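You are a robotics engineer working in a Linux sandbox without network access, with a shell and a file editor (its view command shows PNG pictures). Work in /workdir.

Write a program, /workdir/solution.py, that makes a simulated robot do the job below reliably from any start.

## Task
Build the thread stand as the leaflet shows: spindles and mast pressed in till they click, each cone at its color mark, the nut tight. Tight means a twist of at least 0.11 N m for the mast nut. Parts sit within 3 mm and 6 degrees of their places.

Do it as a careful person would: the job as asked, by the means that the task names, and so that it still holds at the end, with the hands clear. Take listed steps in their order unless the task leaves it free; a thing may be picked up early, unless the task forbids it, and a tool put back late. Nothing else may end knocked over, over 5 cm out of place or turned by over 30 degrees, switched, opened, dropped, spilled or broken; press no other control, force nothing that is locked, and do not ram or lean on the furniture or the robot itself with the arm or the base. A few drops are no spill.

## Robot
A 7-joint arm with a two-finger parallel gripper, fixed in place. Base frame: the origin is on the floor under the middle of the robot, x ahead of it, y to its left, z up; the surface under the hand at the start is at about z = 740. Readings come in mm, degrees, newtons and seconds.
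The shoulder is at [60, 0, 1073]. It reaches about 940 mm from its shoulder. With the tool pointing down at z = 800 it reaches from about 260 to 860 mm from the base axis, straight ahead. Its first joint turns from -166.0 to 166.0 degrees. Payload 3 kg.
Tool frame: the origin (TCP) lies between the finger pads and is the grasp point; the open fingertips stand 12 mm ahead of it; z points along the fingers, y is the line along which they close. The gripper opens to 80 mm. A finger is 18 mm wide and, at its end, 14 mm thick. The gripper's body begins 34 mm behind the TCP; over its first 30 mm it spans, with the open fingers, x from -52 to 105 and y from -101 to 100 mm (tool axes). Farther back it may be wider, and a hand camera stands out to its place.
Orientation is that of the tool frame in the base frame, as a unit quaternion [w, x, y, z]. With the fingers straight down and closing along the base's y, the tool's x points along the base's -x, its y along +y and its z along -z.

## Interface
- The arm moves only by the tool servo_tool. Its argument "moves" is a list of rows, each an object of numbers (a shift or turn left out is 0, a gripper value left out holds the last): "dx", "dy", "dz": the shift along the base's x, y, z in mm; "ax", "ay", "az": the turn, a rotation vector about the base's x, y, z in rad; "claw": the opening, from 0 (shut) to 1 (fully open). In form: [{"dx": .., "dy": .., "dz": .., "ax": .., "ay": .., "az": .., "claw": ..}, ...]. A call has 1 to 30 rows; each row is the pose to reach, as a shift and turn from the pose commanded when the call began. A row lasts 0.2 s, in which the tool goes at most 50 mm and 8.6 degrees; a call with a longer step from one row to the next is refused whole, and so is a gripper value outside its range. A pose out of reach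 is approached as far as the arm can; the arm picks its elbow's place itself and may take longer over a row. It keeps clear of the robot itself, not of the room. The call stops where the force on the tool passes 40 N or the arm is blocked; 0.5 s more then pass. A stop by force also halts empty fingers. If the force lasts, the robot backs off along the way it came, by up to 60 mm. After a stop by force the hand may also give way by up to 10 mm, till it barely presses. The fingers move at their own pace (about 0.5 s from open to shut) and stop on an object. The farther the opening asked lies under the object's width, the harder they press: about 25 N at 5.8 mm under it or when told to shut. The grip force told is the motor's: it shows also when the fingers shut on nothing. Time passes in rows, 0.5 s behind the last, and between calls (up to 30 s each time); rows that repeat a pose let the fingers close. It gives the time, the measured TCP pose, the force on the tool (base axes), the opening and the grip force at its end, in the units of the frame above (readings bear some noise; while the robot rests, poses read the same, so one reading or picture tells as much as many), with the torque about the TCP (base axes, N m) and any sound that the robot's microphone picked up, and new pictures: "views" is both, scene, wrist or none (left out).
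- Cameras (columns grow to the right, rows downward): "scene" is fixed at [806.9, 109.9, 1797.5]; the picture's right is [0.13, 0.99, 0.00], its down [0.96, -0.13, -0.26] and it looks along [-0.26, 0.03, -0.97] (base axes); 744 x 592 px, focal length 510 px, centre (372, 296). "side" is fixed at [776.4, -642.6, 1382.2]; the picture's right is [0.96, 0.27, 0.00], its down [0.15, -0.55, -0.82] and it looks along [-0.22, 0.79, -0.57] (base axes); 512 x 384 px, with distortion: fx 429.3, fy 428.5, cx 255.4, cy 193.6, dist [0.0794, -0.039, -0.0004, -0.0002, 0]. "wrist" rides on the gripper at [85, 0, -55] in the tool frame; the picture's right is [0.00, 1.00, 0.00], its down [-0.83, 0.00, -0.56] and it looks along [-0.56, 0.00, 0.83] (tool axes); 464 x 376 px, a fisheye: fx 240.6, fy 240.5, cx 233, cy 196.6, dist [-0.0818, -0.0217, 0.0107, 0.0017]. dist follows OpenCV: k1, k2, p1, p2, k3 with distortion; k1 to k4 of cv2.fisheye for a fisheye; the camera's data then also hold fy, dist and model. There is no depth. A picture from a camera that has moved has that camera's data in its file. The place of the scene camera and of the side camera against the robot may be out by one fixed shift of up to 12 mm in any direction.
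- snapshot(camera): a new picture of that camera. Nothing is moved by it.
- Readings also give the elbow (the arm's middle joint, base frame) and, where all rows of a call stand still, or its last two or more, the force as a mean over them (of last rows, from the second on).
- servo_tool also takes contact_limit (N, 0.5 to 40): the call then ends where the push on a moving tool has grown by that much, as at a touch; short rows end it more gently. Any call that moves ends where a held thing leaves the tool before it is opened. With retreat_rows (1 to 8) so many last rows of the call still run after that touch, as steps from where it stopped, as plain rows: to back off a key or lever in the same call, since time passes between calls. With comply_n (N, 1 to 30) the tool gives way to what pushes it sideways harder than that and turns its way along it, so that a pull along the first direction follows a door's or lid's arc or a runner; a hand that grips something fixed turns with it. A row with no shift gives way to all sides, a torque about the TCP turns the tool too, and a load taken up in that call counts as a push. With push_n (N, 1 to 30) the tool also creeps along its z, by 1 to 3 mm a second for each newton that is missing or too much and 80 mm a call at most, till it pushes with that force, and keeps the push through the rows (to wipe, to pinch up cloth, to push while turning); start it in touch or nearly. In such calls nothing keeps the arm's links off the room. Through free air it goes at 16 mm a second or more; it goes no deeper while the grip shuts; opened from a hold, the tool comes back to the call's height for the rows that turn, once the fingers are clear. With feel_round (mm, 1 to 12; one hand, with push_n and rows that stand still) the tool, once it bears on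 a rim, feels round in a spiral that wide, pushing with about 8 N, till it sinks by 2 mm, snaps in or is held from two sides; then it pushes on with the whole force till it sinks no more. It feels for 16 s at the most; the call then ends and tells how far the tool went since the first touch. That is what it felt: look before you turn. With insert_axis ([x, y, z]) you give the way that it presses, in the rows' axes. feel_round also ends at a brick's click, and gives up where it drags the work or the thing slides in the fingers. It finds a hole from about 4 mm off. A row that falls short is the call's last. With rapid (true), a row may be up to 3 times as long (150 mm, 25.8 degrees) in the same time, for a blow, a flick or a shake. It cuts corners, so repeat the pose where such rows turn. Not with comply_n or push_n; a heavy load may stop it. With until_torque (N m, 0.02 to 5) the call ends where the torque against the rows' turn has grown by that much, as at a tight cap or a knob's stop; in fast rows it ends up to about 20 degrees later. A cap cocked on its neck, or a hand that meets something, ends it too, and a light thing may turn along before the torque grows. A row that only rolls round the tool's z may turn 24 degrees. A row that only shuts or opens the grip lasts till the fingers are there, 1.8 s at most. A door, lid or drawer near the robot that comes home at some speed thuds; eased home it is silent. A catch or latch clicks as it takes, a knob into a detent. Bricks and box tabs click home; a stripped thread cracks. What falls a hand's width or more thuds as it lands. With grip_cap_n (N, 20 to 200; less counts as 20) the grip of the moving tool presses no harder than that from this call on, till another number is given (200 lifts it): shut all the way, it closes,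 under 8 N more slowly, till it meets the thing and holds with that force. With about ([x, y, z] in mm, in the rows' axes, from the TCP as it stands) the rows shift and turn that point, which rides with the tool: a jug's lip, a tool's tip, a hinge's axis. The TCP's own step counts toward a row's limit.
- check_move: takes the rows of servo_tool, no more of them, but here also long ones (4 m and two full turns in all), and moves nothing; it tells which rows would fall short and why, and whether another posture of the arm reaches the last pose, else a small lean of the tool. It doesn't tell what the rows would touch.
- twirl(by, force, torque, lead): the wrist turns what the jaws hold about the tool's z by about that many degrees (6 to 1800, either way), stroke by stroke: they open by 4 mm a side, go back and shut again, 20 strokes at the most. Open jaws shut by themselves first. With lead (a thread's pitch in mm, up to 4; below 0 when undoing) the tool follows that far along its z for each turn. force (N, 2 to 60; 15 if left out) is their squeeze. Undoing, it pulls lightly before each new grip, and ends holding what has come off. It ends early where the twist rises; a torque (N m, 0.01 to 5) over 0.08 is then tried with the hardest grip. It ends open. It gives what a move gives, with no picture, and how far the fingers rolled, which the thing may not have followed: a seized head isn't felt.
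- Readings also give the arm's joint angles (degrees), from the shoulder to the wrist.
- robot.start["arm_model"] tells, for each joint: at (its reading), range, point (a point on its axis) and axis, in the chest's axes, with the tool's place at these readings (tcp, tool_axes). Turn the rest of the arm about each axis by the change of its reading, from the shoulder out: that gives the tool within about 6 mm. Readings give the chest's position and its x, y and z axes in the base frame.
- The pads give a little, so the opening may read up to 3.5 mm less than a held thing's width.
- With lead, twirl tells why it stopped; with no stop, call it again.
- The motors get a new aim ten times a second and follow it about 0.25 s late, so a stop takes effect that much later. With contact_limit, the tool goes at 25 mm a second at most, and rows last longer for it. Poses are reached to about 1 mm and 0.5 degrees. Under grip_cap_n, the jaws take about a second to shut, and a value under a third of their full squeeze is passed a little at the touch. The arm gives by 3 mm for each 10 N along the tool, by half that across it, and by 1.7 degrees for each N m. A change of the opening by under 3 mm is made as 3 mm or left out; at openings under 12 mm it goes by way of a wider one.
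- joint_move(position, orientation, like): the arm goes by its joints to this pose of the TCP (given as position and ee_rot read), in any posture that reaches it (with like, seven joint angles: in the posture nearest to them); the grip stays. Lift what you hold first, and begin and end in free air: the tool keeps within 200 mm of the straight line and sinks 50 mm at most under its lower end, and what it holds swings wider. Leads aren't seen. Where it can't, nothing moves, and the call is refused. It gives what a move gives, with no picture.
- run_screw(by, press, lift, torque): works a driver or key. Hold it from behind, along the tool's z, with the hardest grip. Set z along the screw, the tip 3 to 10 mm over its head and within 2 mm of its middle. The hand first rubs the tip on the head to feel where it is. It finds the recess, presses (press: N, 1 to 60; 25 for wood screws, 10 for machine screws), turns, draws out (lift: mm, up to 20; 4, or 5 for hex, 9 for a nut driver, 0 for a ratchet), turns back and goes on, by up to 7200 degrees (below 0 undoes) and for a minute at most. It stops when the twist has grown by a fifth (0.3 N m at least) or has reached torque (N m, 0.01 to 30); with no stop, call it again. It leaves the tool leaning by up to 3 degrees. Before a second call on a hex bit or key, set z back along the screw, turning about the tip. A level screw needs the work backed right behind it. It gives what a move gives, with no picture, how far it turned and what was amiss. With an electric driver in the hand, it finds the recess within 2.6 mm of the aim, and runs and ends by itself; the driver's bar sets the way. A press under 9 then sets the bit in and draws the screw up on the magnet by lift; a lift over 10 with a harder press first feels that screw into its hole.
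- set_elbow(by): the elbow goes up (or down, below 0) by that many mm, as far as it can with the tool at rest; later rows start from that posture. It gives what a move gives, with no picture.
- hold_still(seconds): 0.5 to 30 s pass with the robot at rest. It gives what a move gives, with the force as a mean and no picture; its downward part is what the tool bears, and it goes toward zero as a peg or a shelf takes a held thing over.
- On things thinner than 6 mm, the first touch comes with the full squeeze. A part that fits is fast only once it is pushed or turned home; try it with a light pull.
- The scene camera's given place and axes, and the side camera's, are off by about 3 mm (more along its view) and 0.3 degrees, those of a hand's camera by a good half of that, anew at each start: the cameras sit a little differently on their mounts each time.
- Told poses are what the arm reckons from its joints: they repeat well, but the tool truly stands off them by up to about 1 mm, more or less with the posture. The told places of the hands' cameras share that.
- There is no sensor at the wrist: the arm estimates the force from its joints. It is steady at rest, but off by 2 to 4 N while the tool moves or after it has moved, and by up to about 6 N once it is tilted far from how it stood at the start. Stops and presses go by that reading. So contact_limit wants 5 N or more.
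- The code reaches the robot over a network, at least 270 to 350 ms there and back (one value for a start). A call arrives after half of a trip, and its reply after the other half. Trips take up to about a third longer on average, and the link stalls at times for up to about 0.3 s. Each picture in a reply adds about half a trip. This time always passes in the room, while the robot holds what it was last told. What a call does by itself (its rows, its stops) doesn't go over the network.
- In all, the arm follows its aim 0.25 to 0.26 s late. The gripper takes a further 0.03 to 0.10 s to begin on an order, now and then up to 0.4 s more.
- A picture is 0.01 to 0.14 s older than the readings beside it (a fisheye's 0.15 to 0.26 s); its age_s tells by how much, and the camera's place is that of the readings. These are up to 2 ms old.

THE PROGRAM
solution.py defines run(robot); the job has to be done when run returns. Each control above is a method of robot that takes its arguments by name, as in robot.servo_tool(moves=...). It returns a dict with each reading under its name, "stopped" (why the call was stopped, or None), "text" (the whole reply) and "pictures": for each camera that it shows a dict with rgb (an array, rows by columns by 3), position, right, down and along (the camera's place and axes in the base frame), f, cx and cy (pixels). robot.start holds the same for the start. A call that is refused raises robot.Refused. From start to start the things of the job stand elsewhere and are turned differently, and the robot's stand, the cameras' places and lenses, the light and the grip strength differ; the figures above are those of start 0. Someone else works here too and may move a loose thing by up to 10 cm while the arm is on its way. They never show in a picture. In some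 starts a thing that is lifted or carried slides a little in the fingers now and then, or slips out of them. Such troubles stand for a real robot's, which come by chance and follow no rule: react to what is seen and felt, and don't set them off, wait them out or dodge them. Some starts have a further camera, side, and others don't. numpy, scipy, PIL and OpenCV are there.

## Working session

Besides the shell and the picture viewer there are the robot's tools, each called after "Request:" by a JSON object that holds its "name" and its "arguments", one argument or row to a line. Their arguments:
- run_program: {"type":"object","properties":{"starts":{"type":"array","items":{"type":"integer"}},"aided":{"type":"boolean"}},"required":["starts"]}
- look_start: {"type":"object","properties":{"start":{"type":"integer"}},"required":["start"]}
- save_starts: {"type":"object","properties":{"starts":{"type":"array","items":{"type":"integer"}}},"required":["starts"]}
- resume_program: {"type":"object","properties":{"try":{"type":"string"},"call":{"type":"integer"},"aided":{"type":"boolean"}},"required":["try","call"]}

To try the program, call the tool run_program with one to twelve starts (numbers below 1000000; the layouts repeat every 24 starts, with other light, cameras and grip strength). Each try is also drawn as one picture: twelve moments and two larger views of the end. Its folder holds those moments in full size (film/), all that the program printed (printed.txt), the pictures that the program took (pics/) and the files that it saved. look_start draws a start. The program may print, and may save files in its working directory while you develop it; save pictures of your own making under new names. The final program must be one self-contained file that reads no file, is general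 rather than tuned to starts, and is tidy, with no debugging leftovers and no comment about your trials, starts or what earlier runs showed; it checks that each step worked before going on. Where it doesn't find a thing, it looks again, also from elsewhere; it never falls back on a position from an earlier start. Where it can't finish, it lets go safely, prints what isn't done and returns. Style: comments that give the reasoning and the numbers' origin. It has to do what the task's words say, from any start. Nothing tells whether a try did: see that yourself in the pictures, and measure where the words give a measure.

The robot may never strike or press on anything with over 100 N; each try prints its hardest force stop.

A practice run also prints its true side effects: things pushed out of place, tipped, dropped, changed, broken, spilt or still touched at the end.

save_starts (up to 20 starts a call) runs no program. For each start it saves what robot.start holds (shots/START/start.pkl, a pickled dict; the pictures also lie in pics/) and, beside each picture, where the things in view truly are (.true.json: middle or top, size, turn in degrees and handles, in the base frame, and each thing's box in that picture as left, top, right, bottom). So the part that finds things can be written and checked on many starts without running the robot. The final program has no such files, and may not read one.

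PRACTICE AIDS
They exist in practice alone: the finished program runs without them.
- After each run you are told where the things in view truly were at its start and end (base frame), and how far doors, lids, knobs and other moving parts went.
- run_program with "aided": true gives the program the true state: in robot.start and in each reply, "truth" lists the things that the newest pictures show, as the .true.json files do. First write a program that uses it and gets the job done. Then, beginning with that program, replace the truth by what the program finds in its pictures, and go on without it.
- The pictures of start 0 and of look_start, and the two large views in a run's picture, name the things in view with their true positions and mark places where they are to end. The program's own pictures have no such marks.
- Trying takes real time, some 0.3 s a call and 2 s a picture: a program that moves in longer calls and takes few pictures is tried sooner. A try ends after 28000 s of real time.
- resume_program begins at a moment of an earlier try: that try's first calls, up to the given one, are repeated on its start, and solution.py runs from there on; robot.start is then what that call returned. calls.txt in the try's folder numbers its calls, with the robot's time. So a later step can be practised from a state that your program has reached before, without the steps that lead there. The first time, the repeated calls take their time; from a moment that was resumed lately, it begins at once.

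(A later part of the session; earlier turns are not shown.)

```bash
cd /workdir && ls && wc -l src/*.py && cat build.sh
```

```text
build.sh
cal0.npy
cam.py
dev_wrap.py
ds.py
ed.py
fake.py
held.py
lay.py
lg.py
lib0.py
meas.py
mkodd.py
mkres.py
mont.py
odd.py
pics
prof.py
rd.py
runs
shots
show.sh
sl.sh
sm.sh
solution.py
src
src_014b
src_019
start0
t.py
t2.py
t3.py
tail_cm.py
tail_data.py
tail_inj.py
tail_res.py
tail_x.py
v
   149 src/a_base.py
   201 src/b_view.py
   244 src/c_shapes.py
   438 src/d_fit.py
   242 src/e_arm.py
   220 src/f_space.py
   238 src/g_eyes.py
   430 src/h_hands.py
   246 src/i_job.py
     4 src/z_run.py
  2412 total
#!/bin/bash
# build.sh final | build.sh dev [tail.py]
cd /workdir
if [ "$1" = final ]; then cat src/*.py > solution.py; else cat src/*.py dev_wrap.py $2 > solution.py; fi
python3 -c "import ast;ast.parse(open('/workdir/solution.py').read())" && wc -l solution.py
python3 -m pyflakes solution.py 2>/dev/null
```

```bash
cd /workdir && cat src/a_base.py src/b_view.py src/c_shapes.py
```

```text
"""Builds the thread stand of the leaflet.

Order of work (the leaflet's): spindles, foam pads, cone holders, lower mast, cones, upper
mast, guide bar, nut.

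Lengths are mm and angles degrees. Once the stand's base has been found, everything is
reckoned in the kit's frame: x along the row of spindle holes, y from that row toward the
leaflet, z up with the table at TABLE. The kit's dimensions were measured in close views of
the hand camera; where the kit stands and where its parts lie is found anew in every run.
"""
import heapq
from contextlib import suppress
from copy import copy
from functools import cached_property, lru_cache
from itertools import islice, permutations, product

import cv2
import numpy as np
from scipy.ndimage import grey_closing
from scipy.optimize import least_squares
from scipy.spatial import ConvexHull
from scipy.spatial.transform import Rotation

EX, EY, UP = np.eye(3)

TABLE, BOARD, BASE = 740.0, 749.0, 771.0           # heights of the three top faces
TABLE_AREA = (-555, 555, -340, 330)                # x from, x to, y from, y to
BOARD_AREA = (-410, 410, -286, 34)
BASE_AREA = (-152, 152, -161, -61)
LEAFLET_AREA = (-225, 225, 28, 330)
RACK_AREA, RACK = (-402, -168, -25, 5), 767.0      # the block that the rods come in
SPINDLE_HOLES = np.array([[x, -127.0, BASE] for x in (-112.5, -37.5, 37.5, 112.5)])
MAST_HOLE = np.array([0.0, -81.0, BASE])
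BASE_HOLES = np.vstack([SPINDLE_HOLES, MAST_HOLE])
HOLE_DEPTH = 16.0
RACK_HOLES = np.array([[x, -10.0, RACK] for x in range(-385, -184, 40)])


class Failed(Exception):
    """A step did not work; the message says what was seen or felt."""


class Hopeless(Failed):
    """Trying the step again would not help."""


# ---------------------------------------------------------------------------- geometry

def unit(v):
    return v / (np.linalg.norm(v, axis=-1, keepdims=True) + 1e-12)


def length(v):
    return float(np.linalg.norm(v))


def turn(vector):
    """Matrix of a rotation vector given in degrees."""
    return Rotation.from_rotvec(vector, degrees=True).as_matrix()


def turn_between(start, end):
    """Rotation vector, in degrees, that takes one orientation to another."""
    return Rotation.from_matrix(end @ start.T).as_rotvec(degrees=True)


def angle_between(a, b):
    return float(np.degrees(np.arctan2(length(np.cross(a, b)), a @ b)))


def swing(a, b):
    """Rotation vector of the least turn from direction a to direction b."""
    axis = np.cross(a, b)
    if length(axis) < 1e-9:
        axis = np.cross(a, EX + 0.1 * EY)
    return unit(axis) * angle_between(a, b)


def compass(heading):
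    return np.array([np.cos(np.radians(heading)), np.sin(np.radians(heading)), 0.0])


def tilted(tilt, heading):
    """The direction that leans from straight up by tilt toward heading."""
    return np.cos(np.radians(tilt)) * UP + np.sin(np.radians(tilt)) * compass(heading)


def bearing(v):
    return float(np.degrees(np.arctan2(v[1], v[0])))


def wrap(angle, middle=0.0):
    return (angle - middle + 180) % 360 - 180 + middle


def hand_down(heading, tilt=0.0):
    """Tool axes with the fingers down and the hand camera facing along heading.

    A tilt above 0 makes the fingers point toward the heading, too.
    """
    ahead = compass(heading)
    across = np.cross(UP, ahead)
    return turn(-tilt * across) @ np.column_stack([-ahead, across, -UP])


def heading_and_lean(axes):
    """Splits tool axes into a heading and the lean (a rotation vector) away from plumb."""
    lean = swing(-UP, axes[:, 2])
    return bearing(-(turn(-lean) @ axes[:, 0])), lean


def way_up(pose):
    """The steepest way along the fingers' faces, in which they leave a part without a push."""
    return unit(UP - pose.axes[2, 1] * pose.axes[:, 1])


def inside(area, points, margin=0.0):
    x, y = points[..., 0], points[..., 1]
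    return ((x > area[0] - margin) & (x < area[1] + margin)
            & (y > area[2] - margin) & (y < area[3] + margin))


class Pose:
    """A frame: its origin, and its axes as the columns of a matrix."""

    def __init__(self, origin, axes):
        self.origin, self.axes = np.array(origin, float), np.array(axes, float)

    def __matmul__(self, other):
        return Pose(self.out(other.origin), self.axes @ other.axes)

    def inverse(self):
        return Pose(-self.origin @ self.axes, self.axes.T)

    def out(self, points):
        """From this frame to the one that it is given in."""
        return points @ self.axes.T + self.origin

    def into(self, points):
        return (points - self.origin) @ self.axes

    def shifted(self, by):
        return Pose(self.origin + by, self.axes)

    def at_height(self, z):
        return self.shifted((z - self.origin[2]) * UP)


IDENTITY = Pose(np.zeros(3), np.eye(3))


# ---------------------------------------------------------------------------- pictures

# Brightness and two colour differences. Taken of logarithms, they let shade cancel.
TONE = np.array([[1 / 3, 1 / 3, 1 / 3], [1.2, 0, -1.2], [0.8, -1.6, 0.8]], np.float32).T
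DARK = 25           # added first, so that the grain in dark places makes no edges
EDGE = 0.02         # the change of tone per pixel of a faint edge, about twice the grain's

# Hue and its half width, saturation, brightness. The board's wood has hue 34, saturation 0.4.
COLOURS = {"red": (-4, 16, (0.55, 1), (0.1, 9)), "orange": (21, 9, (0.58, 1), (0.55, 9)),
           "yellow": (48, 12, (0.65, 1), (0.2, 9)), "green": (120, 40, (0.35, 1), (0.08, 9)),
           "blue": (230, 30, (0.42, 1), (0.1, 9)), "dark": (0, 180, (0, 0.36), (0, 0.6)),
           "white": (0, 180, (0, 0.22), (0.55, 9))}


class View:
    """A picture with its camera (pinhole, radial or fisheye), placed in the kit's frame."""

    def __init__(self, picture, kit=IDENTITY, mount=np.zeros(6), white=np.ones(3)):
        self.picture, self.white = picture, white
        axes = np.column_stack([picture["right"], picture["down"], picture["along"]])
        told = Pose(picture["position"], Rotation.from_matrix(axes).as_matrix())
        self.pose = kit.inverse() @ told @ Pose(mount[:3], turn(mount[3:]))
        self.focal = np.array([picture["f"], picture.get("fy") or picture["f"]], float)
        self.centre = np.array([picture["cx"], picture["cy"]], float)
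        self.fisheye = picture.get("model") == "fisheye"
        self.dist = np.asarray(picture.get("dist", np.zeros(5)), float)
        self.hand = None            # the hand's blocks, where they may hide things

    @cached_property
    def rgb(self):
        return cv2.GaussianBlur(np.asarray(self.picture["rgb"], np.float32), (0, 0), 0.5)

    def project(self, points):
        q = self.pose.into(points)
        k = self.dist
        if self.fisheye:
            r = np.hypot(q[..., 0], q[..., 1]) + 1e-9
            t = np.minimum(np.arctan2(r, q[..., 2]), 1.4)
            s = t * t
            scale = t * (1 + s * (k[0] + s * (k[1] + s * (k[2] + s * k[3])))) / r
        else:
            depth = np.maximum(q[..., 2], 1.0)
            s = np.minimum((q[..., 0] ** 2 + q[..., 1] ** 2) / depth ** 2, 1.5)
            scale = (1 + s * (k[0] + s * (k[1] + s * k[4]))) / depth
        return q[..., :2] * scale[..., None] * self.focal + self.centre

    def shows(self, pixels):
        """Which pixels lie in the picture and, for the fisheye, in its image circle."""
        rows, columns = self.rgb.shape[:2]
        ok = inside((0, columns - 1, 0, rows - 1), pixels, -3)
        if self.fisheye:
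            ok &= np.linalg.norm(pixels - self.centre, axis=-1) < 0.92 * self.focal[0]
        return ok

    def colours(self, pixels):
        return sample(self.rgb, pixels)

    @cached_property
    def edges(self):
        return edge_field(self.rgb)

    @cached_property
    def hsv(self):
        """Colours without the light's cast, and brightness against most of the picture's."""
        balanced = cv2.GaussianBlur(self.rgb, (0, 0), 1.0) / self.white * self.white.mean()
        hsv = cv2.cvtColor(balanced.astype(np.float32), cv2.COLOR_RGB2HSV)
        rows, columns = hsv.shape[:2]
        hsv[..., 2] /= np.percentile(hsv[rows // 9:2 * rows // 3, columns // 5:-columns // 5, 2], 70)
        return hsv

    def has_colour(self, colour, points):
        """Whether the picture has this colour where the points show (0 to 1)."""
        hue, width, (s_low, s_high), (v_low, v_high) = COLOURS[colour]
        h, s, v = np.moveaxis(self.hsv, 2, 0)
        mask = (abs(wrap(h - hue)) <= width) & (s >= s_low) & (s <= s_high) & (v > v_low) & (v < v_high)
        return sample(mask.astype(np.float32), self.project(points))


def edge_field(rgb):
    """Each pixel's edge as a vector at twice its angle, near 1 long at a clear edge."""
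    tone = np.log(cv2.GaussianBlur(rgb, (0, 0), 0.7) + DARK) @ TONE
    gx, gy = (cv2.Sobel(tone, cv2.CV_32F, i, 1 - i) / 8 for i in (1, 0))
    xx, yy, xy = (cv2.GaussianBlur(v.sum(axis=2), (0, 0), 0.8) for v in (gx * gx, gy * gy, gx * gy))
    return np.dstack([xx - yy, 2 * xy]) / (xx + yy + EDGE ** 2)[..., None]


def sample(image, pixels):
    """Values of an image between its pixels."""
    flat = pixels.reshape(-1, pixels.shape[-2], 2).astype(np.float32)
    values = cv2.remap(image, flat, None, cv2.INTER_LINEAR, borderMode=cv2.BORDER_REPLICATE)
    return values.reshape(pixels.shape[:-1] + image.shape[2:])


class Plan:
    """A picture redrawn to scale on a level plane; columns run along x and rows along y."""

    def __init__(self, view, area, z, step):
        self.corner, self.step = np.array([area[0], area[2], z], float), step
        x, y = np.meshgrid(np.arange(area[0], area[1], step), np.arange(area[2], area[3], step))
        self.points = np.dstack([x, y, np.full_like(x, z)]).astype(float)
        pixels = view.project(self.points)
        self.rgb, self.valid = view.colours(pixels), view.shows(pixels)

    def point(self, column, row):
        return self.corner + self.step * np.array([column, row, 0.0])


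def disc(radius):
    size = 2 * int(round(radius)) + 1
    return cv2.getStructuringElement(cv2.MORPH_ELLIPSE, (size, size))


def dark_holes(view, area, z, diameter):
    """Middles of round dark holes in a bright level face."""
    plan = Plan(view, area, z, diameter / 12)
    grey = cv2.GaussianBlur(plan.rgb.mean(axis=2), (0, 0), 1.0)
    # Closing with a disc wider than the hole gives the brightness of the face round it.
    depth = 1 - grey / (cv2.morphologyEx(grey, cv2.MORPH_CLOSE, disc(11)) + 1)
    count, labels, stats, _ = cv2.connectedComponentsWithStats(
        ((depth > 0.4) & plan.valid).astype(np.uint8))
    holes = []
    for i in range(1, count):
        _, _, width, height, size = stats[i]
        if 35 < size < 230 and max(width, height) < 1.4 * min(width, height) \
                and size > 0.62 * width * height:
            rows, columns = np.nonzero(cv2.dilate((labels == i).astype(np.uint8), disc(2)))
            weight = np.clip(depth[rows, columns] - 0.2, 0, 0.35)
            holes.append(plan.point(columns @ weight / weight.sum(), rows @ weight / weight.sum()))
    return np.array(holes).reshape(-1, 3)


def match_holes(found, pattern, tolerance):
    """Lays a rigid pattern of holes on the found ones; gives pairs (pattern index, point)."""
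    best, best_cost = [], np.inf
    for i, j in zip(*np.triu_indices(len(pattern), 1)):
        span = pattern[j] - pattern[i]
        gaps = np.linalg.norm(found[:, None] - found[None], axis=-1)
        for a, b in zip(*np.nonzero(abs(gaps - length(span)) < tolerance)):
            axes = turn(UP * (bearing(found[b] - found[a]) - bearing(span)))
            laid = (pattern - (pattern[i] + pattern[j]) / 2) @ axes.T + (found[a] + found[b]) / 2
            miss = np.linalg.norm(laid[:, None] - found[None], axis=-1)
            # Of two equal matches, the one that turns the pattern less wins.
            cost = np.minimum(miss.min(axis=1), tolerance).sum() + 0.2 * tolerance * (1 - axes[0, 0])
            if cost < best_cost:
                best_cost = cost
                best = [(k, found[m.argmin()]) for k, m in enumerate(miss) if m.min() < tolerance]
    return best


def kit_in_scene(view):
    """The kit's frame as the scene camera shows it, and how well it matches (up to 1).

    The wooden board with the white base and bar on it is matched at every turn. Wood is
    told from the grey table and the white parts by red exceeding blue.
    """
    step, half = 6.0, 450
    plan = Plan(view, (-600, 1500, -1350, 1350), BOARD + 8, step)
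    red, blue = plan.rgb[..., 0], plan.rgb[..., 2]
    warmth = cv2.GaussianBlur((red - blue) / (red + blue + 60) * plan.valid, (0, 0), 1.0)
    x, y = np.meshgrid(*[np.arange(-half, half + 1, step)] * 2)
    middle = np.array([0.0, (BOARD_AREA[2] + BOARD_AREA[3]) / 2, 0.0])
    best = (-1.0, IDENTITY)
    for yaw in range(0, 360, 3):
        axes = turn(UP * yaw)
        points = np.dstack([x, y, 0 * x]) @ axes + middle
        white = inside(BASE_AREA, points) | inside((-130, 130, -11, 11), points)
        wood = inside(BOARD_AREA, points) & ~white
        used = inside(BOARD_AREA, points, 36)
        template = ((wood - wood[used].mean()) * used).astype(np.float32)
        match = cv2.matchTemplate(warmth, template, cv2.TM_CCORR)
        _, _, _, (column, row) = cv2.minMaxLoc(match)
        patch = warmth[row:row + len(x), column:column + len(x)]
        quality = np.corrcoef(patch[used], template[used])[0, 1]
        origin = plan.point(column, row) + [half, half, 0] - axes @ middle
        kit = Pose([origin[0], origin[1], 0], axes)
        # The leaflet faces whoever works here, so the robot is in front of the board.
        if quality > best[0] and kit.into(np.zeros(3))[1] < BOARD_AREA[2]:
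            best = (quality, kit)
    return best[1], best[0]


def calibrate(sightings, kit):
    """Fits the kit's place and turn, and the hand camera's mount, to sightings of the base's holes.

    The kit's height is kept, as pictures from above can't tell it from the mount's. The
    spreads that hold the mount are the stated ones (2 mm, more along the view, 0.2 degrees). Also gives the
    error that is left, in pixels.
    """
    def frames(x):
        return kit @ Pose([x[0], x[1], 0], turn(UP * x[2])), x[3:]

    def misses(x):
        frame, mount = frames(x)
        pixels = [(View(picture, frame, mount).project(BASE_HOLES[index]) - seen).ravel() / 0.5
                  for picture, index, seen in sightings]
        return np.concatenate(pixels + [x[3:6] / [2, 2, 4], x[6:] / 0.2])

    best = least_squares(misses, np.zeros(9), loss="soft_l1", f_scale=2.0)
    return *frames(best.x), 0.5 * float(np.sqrt(np.mean(best.fun[:-6] ** 2)))


# ---------------------------------------------------------------------------- shapes

class Block:
    """A box, given by its limits (x from, x to, y from, y to, z from, z to) in a frame."""

    def __init__(self, limits, frame=IDENTITY):
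        low, high = np.array(limits[::2], float), np.array(limits[1::2], float)
        self.half = (high - low) / 2
        self.pose = frame @ Pose((high + low) / 2, np.eye(3))

    def distance(self, points):
        q = abs(self.pose.into(points)) - self.half
        return np.linalg.norm(np.maximum(q, 0), axis=-1) + np.minimum(q.max(axis=-1), 0)

    def skin(self, spacing):
        """Points on its faces."""
        ticks = [np.linspace(-h, h, int(np.ceil(2 * h / spacing)) + 1) for h in self.half]
        grid = np.stack(np.meshgrid(*ticks), axis=-1).reshape(-1, 3)
        return self.pose.out(grid[(abs(grid) > self.half - 1e-6).any(axis=1)])


class Kind:
    """A sort of part.

    profile is its outline as (height, radius) from the foot up, bores are the radii of the
    holes in its foot and top, and grip is the TCP's height over its foot when it is held.
    """

    def __init__(self, name, colour, profile, bores, grip):
        self.name, self.colour, self.bores, self.grip = name, colour, bores, grip
        self.heights, self.radii = np.array(profile, float).T
        self.height, self.width = self.heights[-1], 2 * self.radii.max()
        self.rod = self.height > 4 * self.width     # can stand only in a hole

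    def radius(self, height):
        return np.interp(height, self.heights, self.radii)

    def width_at(self, height):
        """What the pads close on when the TCP is at this height."""
        return 2 * float(self.radius(height + np.arange(-12, 6)).max())

    @cached_property
    def rests(self):
        """The ways it lies still on a level floor, as (tilt, height of its middle).

        They are the sides of its outline's hull that have its centre of mass over them.
        """
        h = np.linspace(0, self.height, 60)
        mass = np.array([0, np.average(h, weights=self.radius(h) ** 2) - self.height / 2])
        outline = np.c_[self.radii, self.heights - self.height / 2]
        hull = ConvexHull(np.vstack([outline, outline * [-1, 1]]))
        return [(float(np.degrees(np.arccos(np.clip(-up, -1, 1)))), -offset)
                for (out, up, offset), (a, b) in zip(hull.equations, hull.points[hull.simplices])
                if out > -1e-6 and 0 < (mass - a) @ (b - a) < (b - a) @ (b - a)]


# Parts are held near their tops, so that the hand's body stays over their neighbours. The
# nut's grip keeps the fingertips 4 mm over its foot, clear of the bar while it is turned.
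SPINDLE = Kind("spindle", None, [(0, 3.6), (16, 4), (85, 4), (91, 2.3)], (0, 0), 80)
LOWER_MAST = Kind("lower mast", "dark", [(0, 3.5), (16, 4), (16.1, 6.8), (116, 6.8)], (0, 4.7), 105)
UPPER_MAST = Kind("upper mast", None, [(0, 3.5), (16, 4), (16.1, 5.9), (116, 5.9), (116.1, 3),
                                       (132.5, 3)], (0, 0), 105)
PAD = Kind("foam pad", "dark", [(0, 26), (8, 26)], (5.2, 5.2), 12)
HOLDER = Kind("cone holder", "white", [(0, 16.4), (37.8, 11.3)], (4.1, 4.1), 29)
NUT = Kind("nut", "orange", [(0, 6.5), (6, 6.5), (6.1, 12.1), (16, 12.1)], (2.9, 2.9), 16)
BAR = Kind("guide bar", "white", [(0, 11), (8, 11)], (3.5, 3.5), 4)
CONES = {colour: Kind(colour + " cone", colour, [(0, 21.5), (5.5, 21), (9.5, 26.9), (94.6, 19.5),
                                                 (99, 12), (106, 11.2)], (19, 8.6), 87)
         for colour in ("red", "yellow", "green", "blue")}


class Part:
    """A round part somewhere. Its pose has the origin at its middle and z toward its top."""

    def __init__(self, kind, middle, axis=UP):
        self.kind = kind
        self.pose = Pose(middle, turn(swing(UP, np.asarray(axis, float))))
        self.squash = 1.0       # foam between the fingers is narrower along its y
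        self.extent = np.hypot(kind.height, kind.width) / 2

    @classmethod
    def standing(cls, kind, foot):
        return cls(kind, np.asarray(foot, float) + UP * kind.height / 2)

    @property
    def middle(self):
        return self.pose.origin

    @property
    def axis(self):
        return self.pose.axes[:, 2]

    @property
    def tilt(self):
        return angle_between(self.axis, UP)

    def point(self, height):
        """The point of its axis so far above its foot."""
        return self.middle + self.axis * (height - self.kind.height / 2)

    def moved(self, frame):
        other = copy(self)
        other.pose = frame @ self.pose
        return other

    def shifted(self, by):
        return self.moved(IDENTITY.shifted(by))

    def distance(self, points):
        q = self.pose.into(points)
        half = self.kind.height / 2
        radial = np.hypot(q[..., 0], q[..., 1]) - self.kind.radius(q[..., 2] + half)
        axial = abs(q[..., 2]) - half
        return (np.hypot(np.maximum(radial, 0), np.maximum(axial, 0))
                + np.minimum(np.maximum(radial, axial), 0))

    def skin(self, spacing):
        heights = np.linspace(0, self.kind.height, int(self.kind.height / spacing) + 2)
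        angles = np.radians(np.arange(0, 360, 30))
        h, a = (v.ravel() for v in np.meshgrid(heights, angles))
        r = self.kind.radius(h)
        return self.pose.out(np.c_[r * np.cos(a), r * np.sin(a), h - self.kind.height / 2])

    def outline(self, eye, spacing=2.5):
        """Points and tangents of the edges that face the eye, and which of them are bold.

        Outlines against the background and the rims of bores are bold; a crease between two
        faces that are both in sight may show little.
        """
        kind = self.kind
        eye = self.pose.into(eye) + UP * kind.height / 2
        away, toward = np.hypot(eye[0], eye[1]), np.arctan2(eye[1], eye[0])
        h = np.r_[0, kind.heights, kind.height]
        r = np.r_[kind.bores[0], kind.radii, kind.bores[1]]
        normal = unit(np.c_[np.diff(h), -np.diff(r)])       # of each face: outward, upward
        # A face is in sight at the angles a from the eye's side where gain * cos(a) > bar.
        gain = normal[:, 0] * away
        bar = normal[:, 0] * r[:-1] - normal[:, 1] * (eye[2] - h[:-1])
        rows = []
        for i in np.nonzero(r)[0]:
            a = np.linspace(0, 2 * np.pi, int(np.clip(6.3 * r[i] / spacing, 24, 48)), False)
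            faces = [j for j in (i - 1, i) if 0 <= j < len(gain)]
            in_sight = sum((gain[j] * np.cos(a) > bar[j]).astype(int) for j in faces)
            a, bold = a[in_sight > 0] + toward, in_sight[in_sight > 0] == 1
            rows.append(np.c_[r[i] * np.cos(a), r[i] * np.sin(a), h[i] + 0 * a,
                              -np.sin(a), np.cos(a), 0 * a, bold])
        for j in np.nonzero((abs(bar) < abs(gain)) & (np.diff(h) > 2))[0]:
            count = int(np.clip((h[j + 1] - h[j]) / spacing, 2, 24))
            t = (np.arange(count)[:, None] + 0.5) / count
            for a in toward + np.array([-1, 1]) * np.arccos(bar[j] / gain[j]):
                start, end = (np.array([r[k] * np.cos(a), r[k] * np.sin(a), h[k]])
                              for k in (j, j + 1))
                rows.append(np.c_[start + t * (end - start),
                                  np.tile(np.r_[unit(end - start), 1], (count, 1))])
        rows = np.vstack(rows)
        rows[:, [1, 4]] *= self.squash
        return (self.pose.out(rows[:, :3] - UP * kind.height / 2),
                rows[:, 3:6] @ self.pose.axes.T, rows[:, 6] > 0)


class Bar(Part):
    """The guide bar, 260 by 22 by 8 mm. Its pose has x along it."""

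    BLOCK = Block((-130, 130, -11, 11, -4, 4))
    HOLES = np.array([[x, 0.0, 4.0] for x in (0, -112.5, -37.5, 37.5, 112.5)])
    RADII = (3.5, 2.3, 2.3, 2.3, 2.3)       # the hole for the stud, and the thread eyes

    def __init__(self, middle, heading=0.0):
        super().__init__(BAR, middle)
        self.pose, self.extent = Pose(middle, turn(UP * heading)), 130.0

    def distance(self, points):
        return self.BLOCK.distance(self.pose.into(points))

    def skin(self, spacing):
        return self.pose.out(self.BLOCK.skin(spacing))

    def outline(self, eye, spacing=5.0):
        eye, half, rows = self.pose.into(eye), self.BLOCK.half, []
        for along, side, level in product((0, 1), (-1, 1), (-1, 1)):
            in_sight = int(side * eye[1 - along] > half[1 - along]) + int(level * eye[2] > half[2])
            for t in np.arange(5 - half[along], half[along] - 4.9, spacing / (1 + 2 * along)):
                point = half * [side, side, level]
                point[along] = t
                rows += [np.r_[point, np.eye(3)[along], in_sight == 1]] * (in_sight > 0)
        for hole, radius in zip(self.HOLES * [1, 1, np.sign(eye[2])], self.RADII):
            rows += [np.r_[hole + radius * compass(a), compass(a + 90), 1] for a in range(0, 360, 24)]
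        rows = np.array(rows)
        return self.pose.out(rows[:, :3]), rows[:, 3:6] @ self.pose.axes.T, rows[:, 6] > 0


class Seat:
    """Where a part belongs: the part as it sits there, and the rod that it goes onto or into."""

    def __init__(self, part, onto=None):
        self.part, self.kind, self.onto = part, part.kind, onto
        # How far it sinks from the first touch on.
        self.entry = (HOLE_DEPTH if part.kind.rod
                      else onto.point(onto.kind.height)[2] - part.point(0)[2])


def hand_blocks(opening, frame=IDENTITY):
    """The gripper in the tool's frame: (fingers, body, hand camera).

    The sizes are the stated ones, told apart into boxes from pictures of the hand.
    """
    fingers = []
    for side in (-1, 1):
        for inner, outer, z in ((0, 14, (-5, 12)), (2, 20, (-20, -5)), (4, 26, (-34, -20))):
            y = sorted(side * (opening / 2 + v) for v in (inner, outer))
            fingers.append(Block((-9.5, 9.5, *y, *z), frame))
    body = [Block(limits, frame) for limits in (
        (-20.5, 20.5, -101, 101, -66, -41), (-30, 30, -103, 103, -120, -66),
        (-20.5, 20.5, -92, 92, -41, -34), (-52, -30, -16, 16, -87, -42))]
    return fingers, body, [Block((30, 110, -16, 16, -95, -47), frame)]


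def fixtures():
    """What stays where it is. The table is taken to go on, as the robot's stand is as high."""
    # The leaflet leans back by 32 degrees from the board's rear edge.
    leaflet = Block((-213, 213, 0, 60, -10, 302), Pose([0, 34, BOARD], turn(-32 * EX)))
    rests = [Block((x - 5, x + 5, -20, 20, BOARD, 765)) for x in (-100, 100)]
    return [Block((-3000, 3000, -3000, 3000, 0, TABLE)), Block((*BOARD_AREA, 700, BOARD)),
            Block((*BASE_AREA, 700, BASE)), Block((*RACK_AREA, 700, RACK)), leaflet, *rests]


def floor_under(points):
    """The height of the table, board, rack or base under points."""
    z = np.full(points.shape[:-1], TABLE)
    for area, top in ((BOARD_AREA, BOARD), (RACK_AREA, RACK), (BASE_AREA, BASE)):
        z = np.where(inside(area, points), top, z)
    return z


def clearance(points, things, most=60.0):
    """The least distance from points to things, counted up to most."""
    middle = (points.min(axis=0) + points.max(axis=0)) / 2
    reach = np.linalg.norm(points - middle, axis=1).max()
    for thing in things:
        if thing.distance(middle) - reach < most:
            most = min(most, thing.distance(points).min())
    return float(most)
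```

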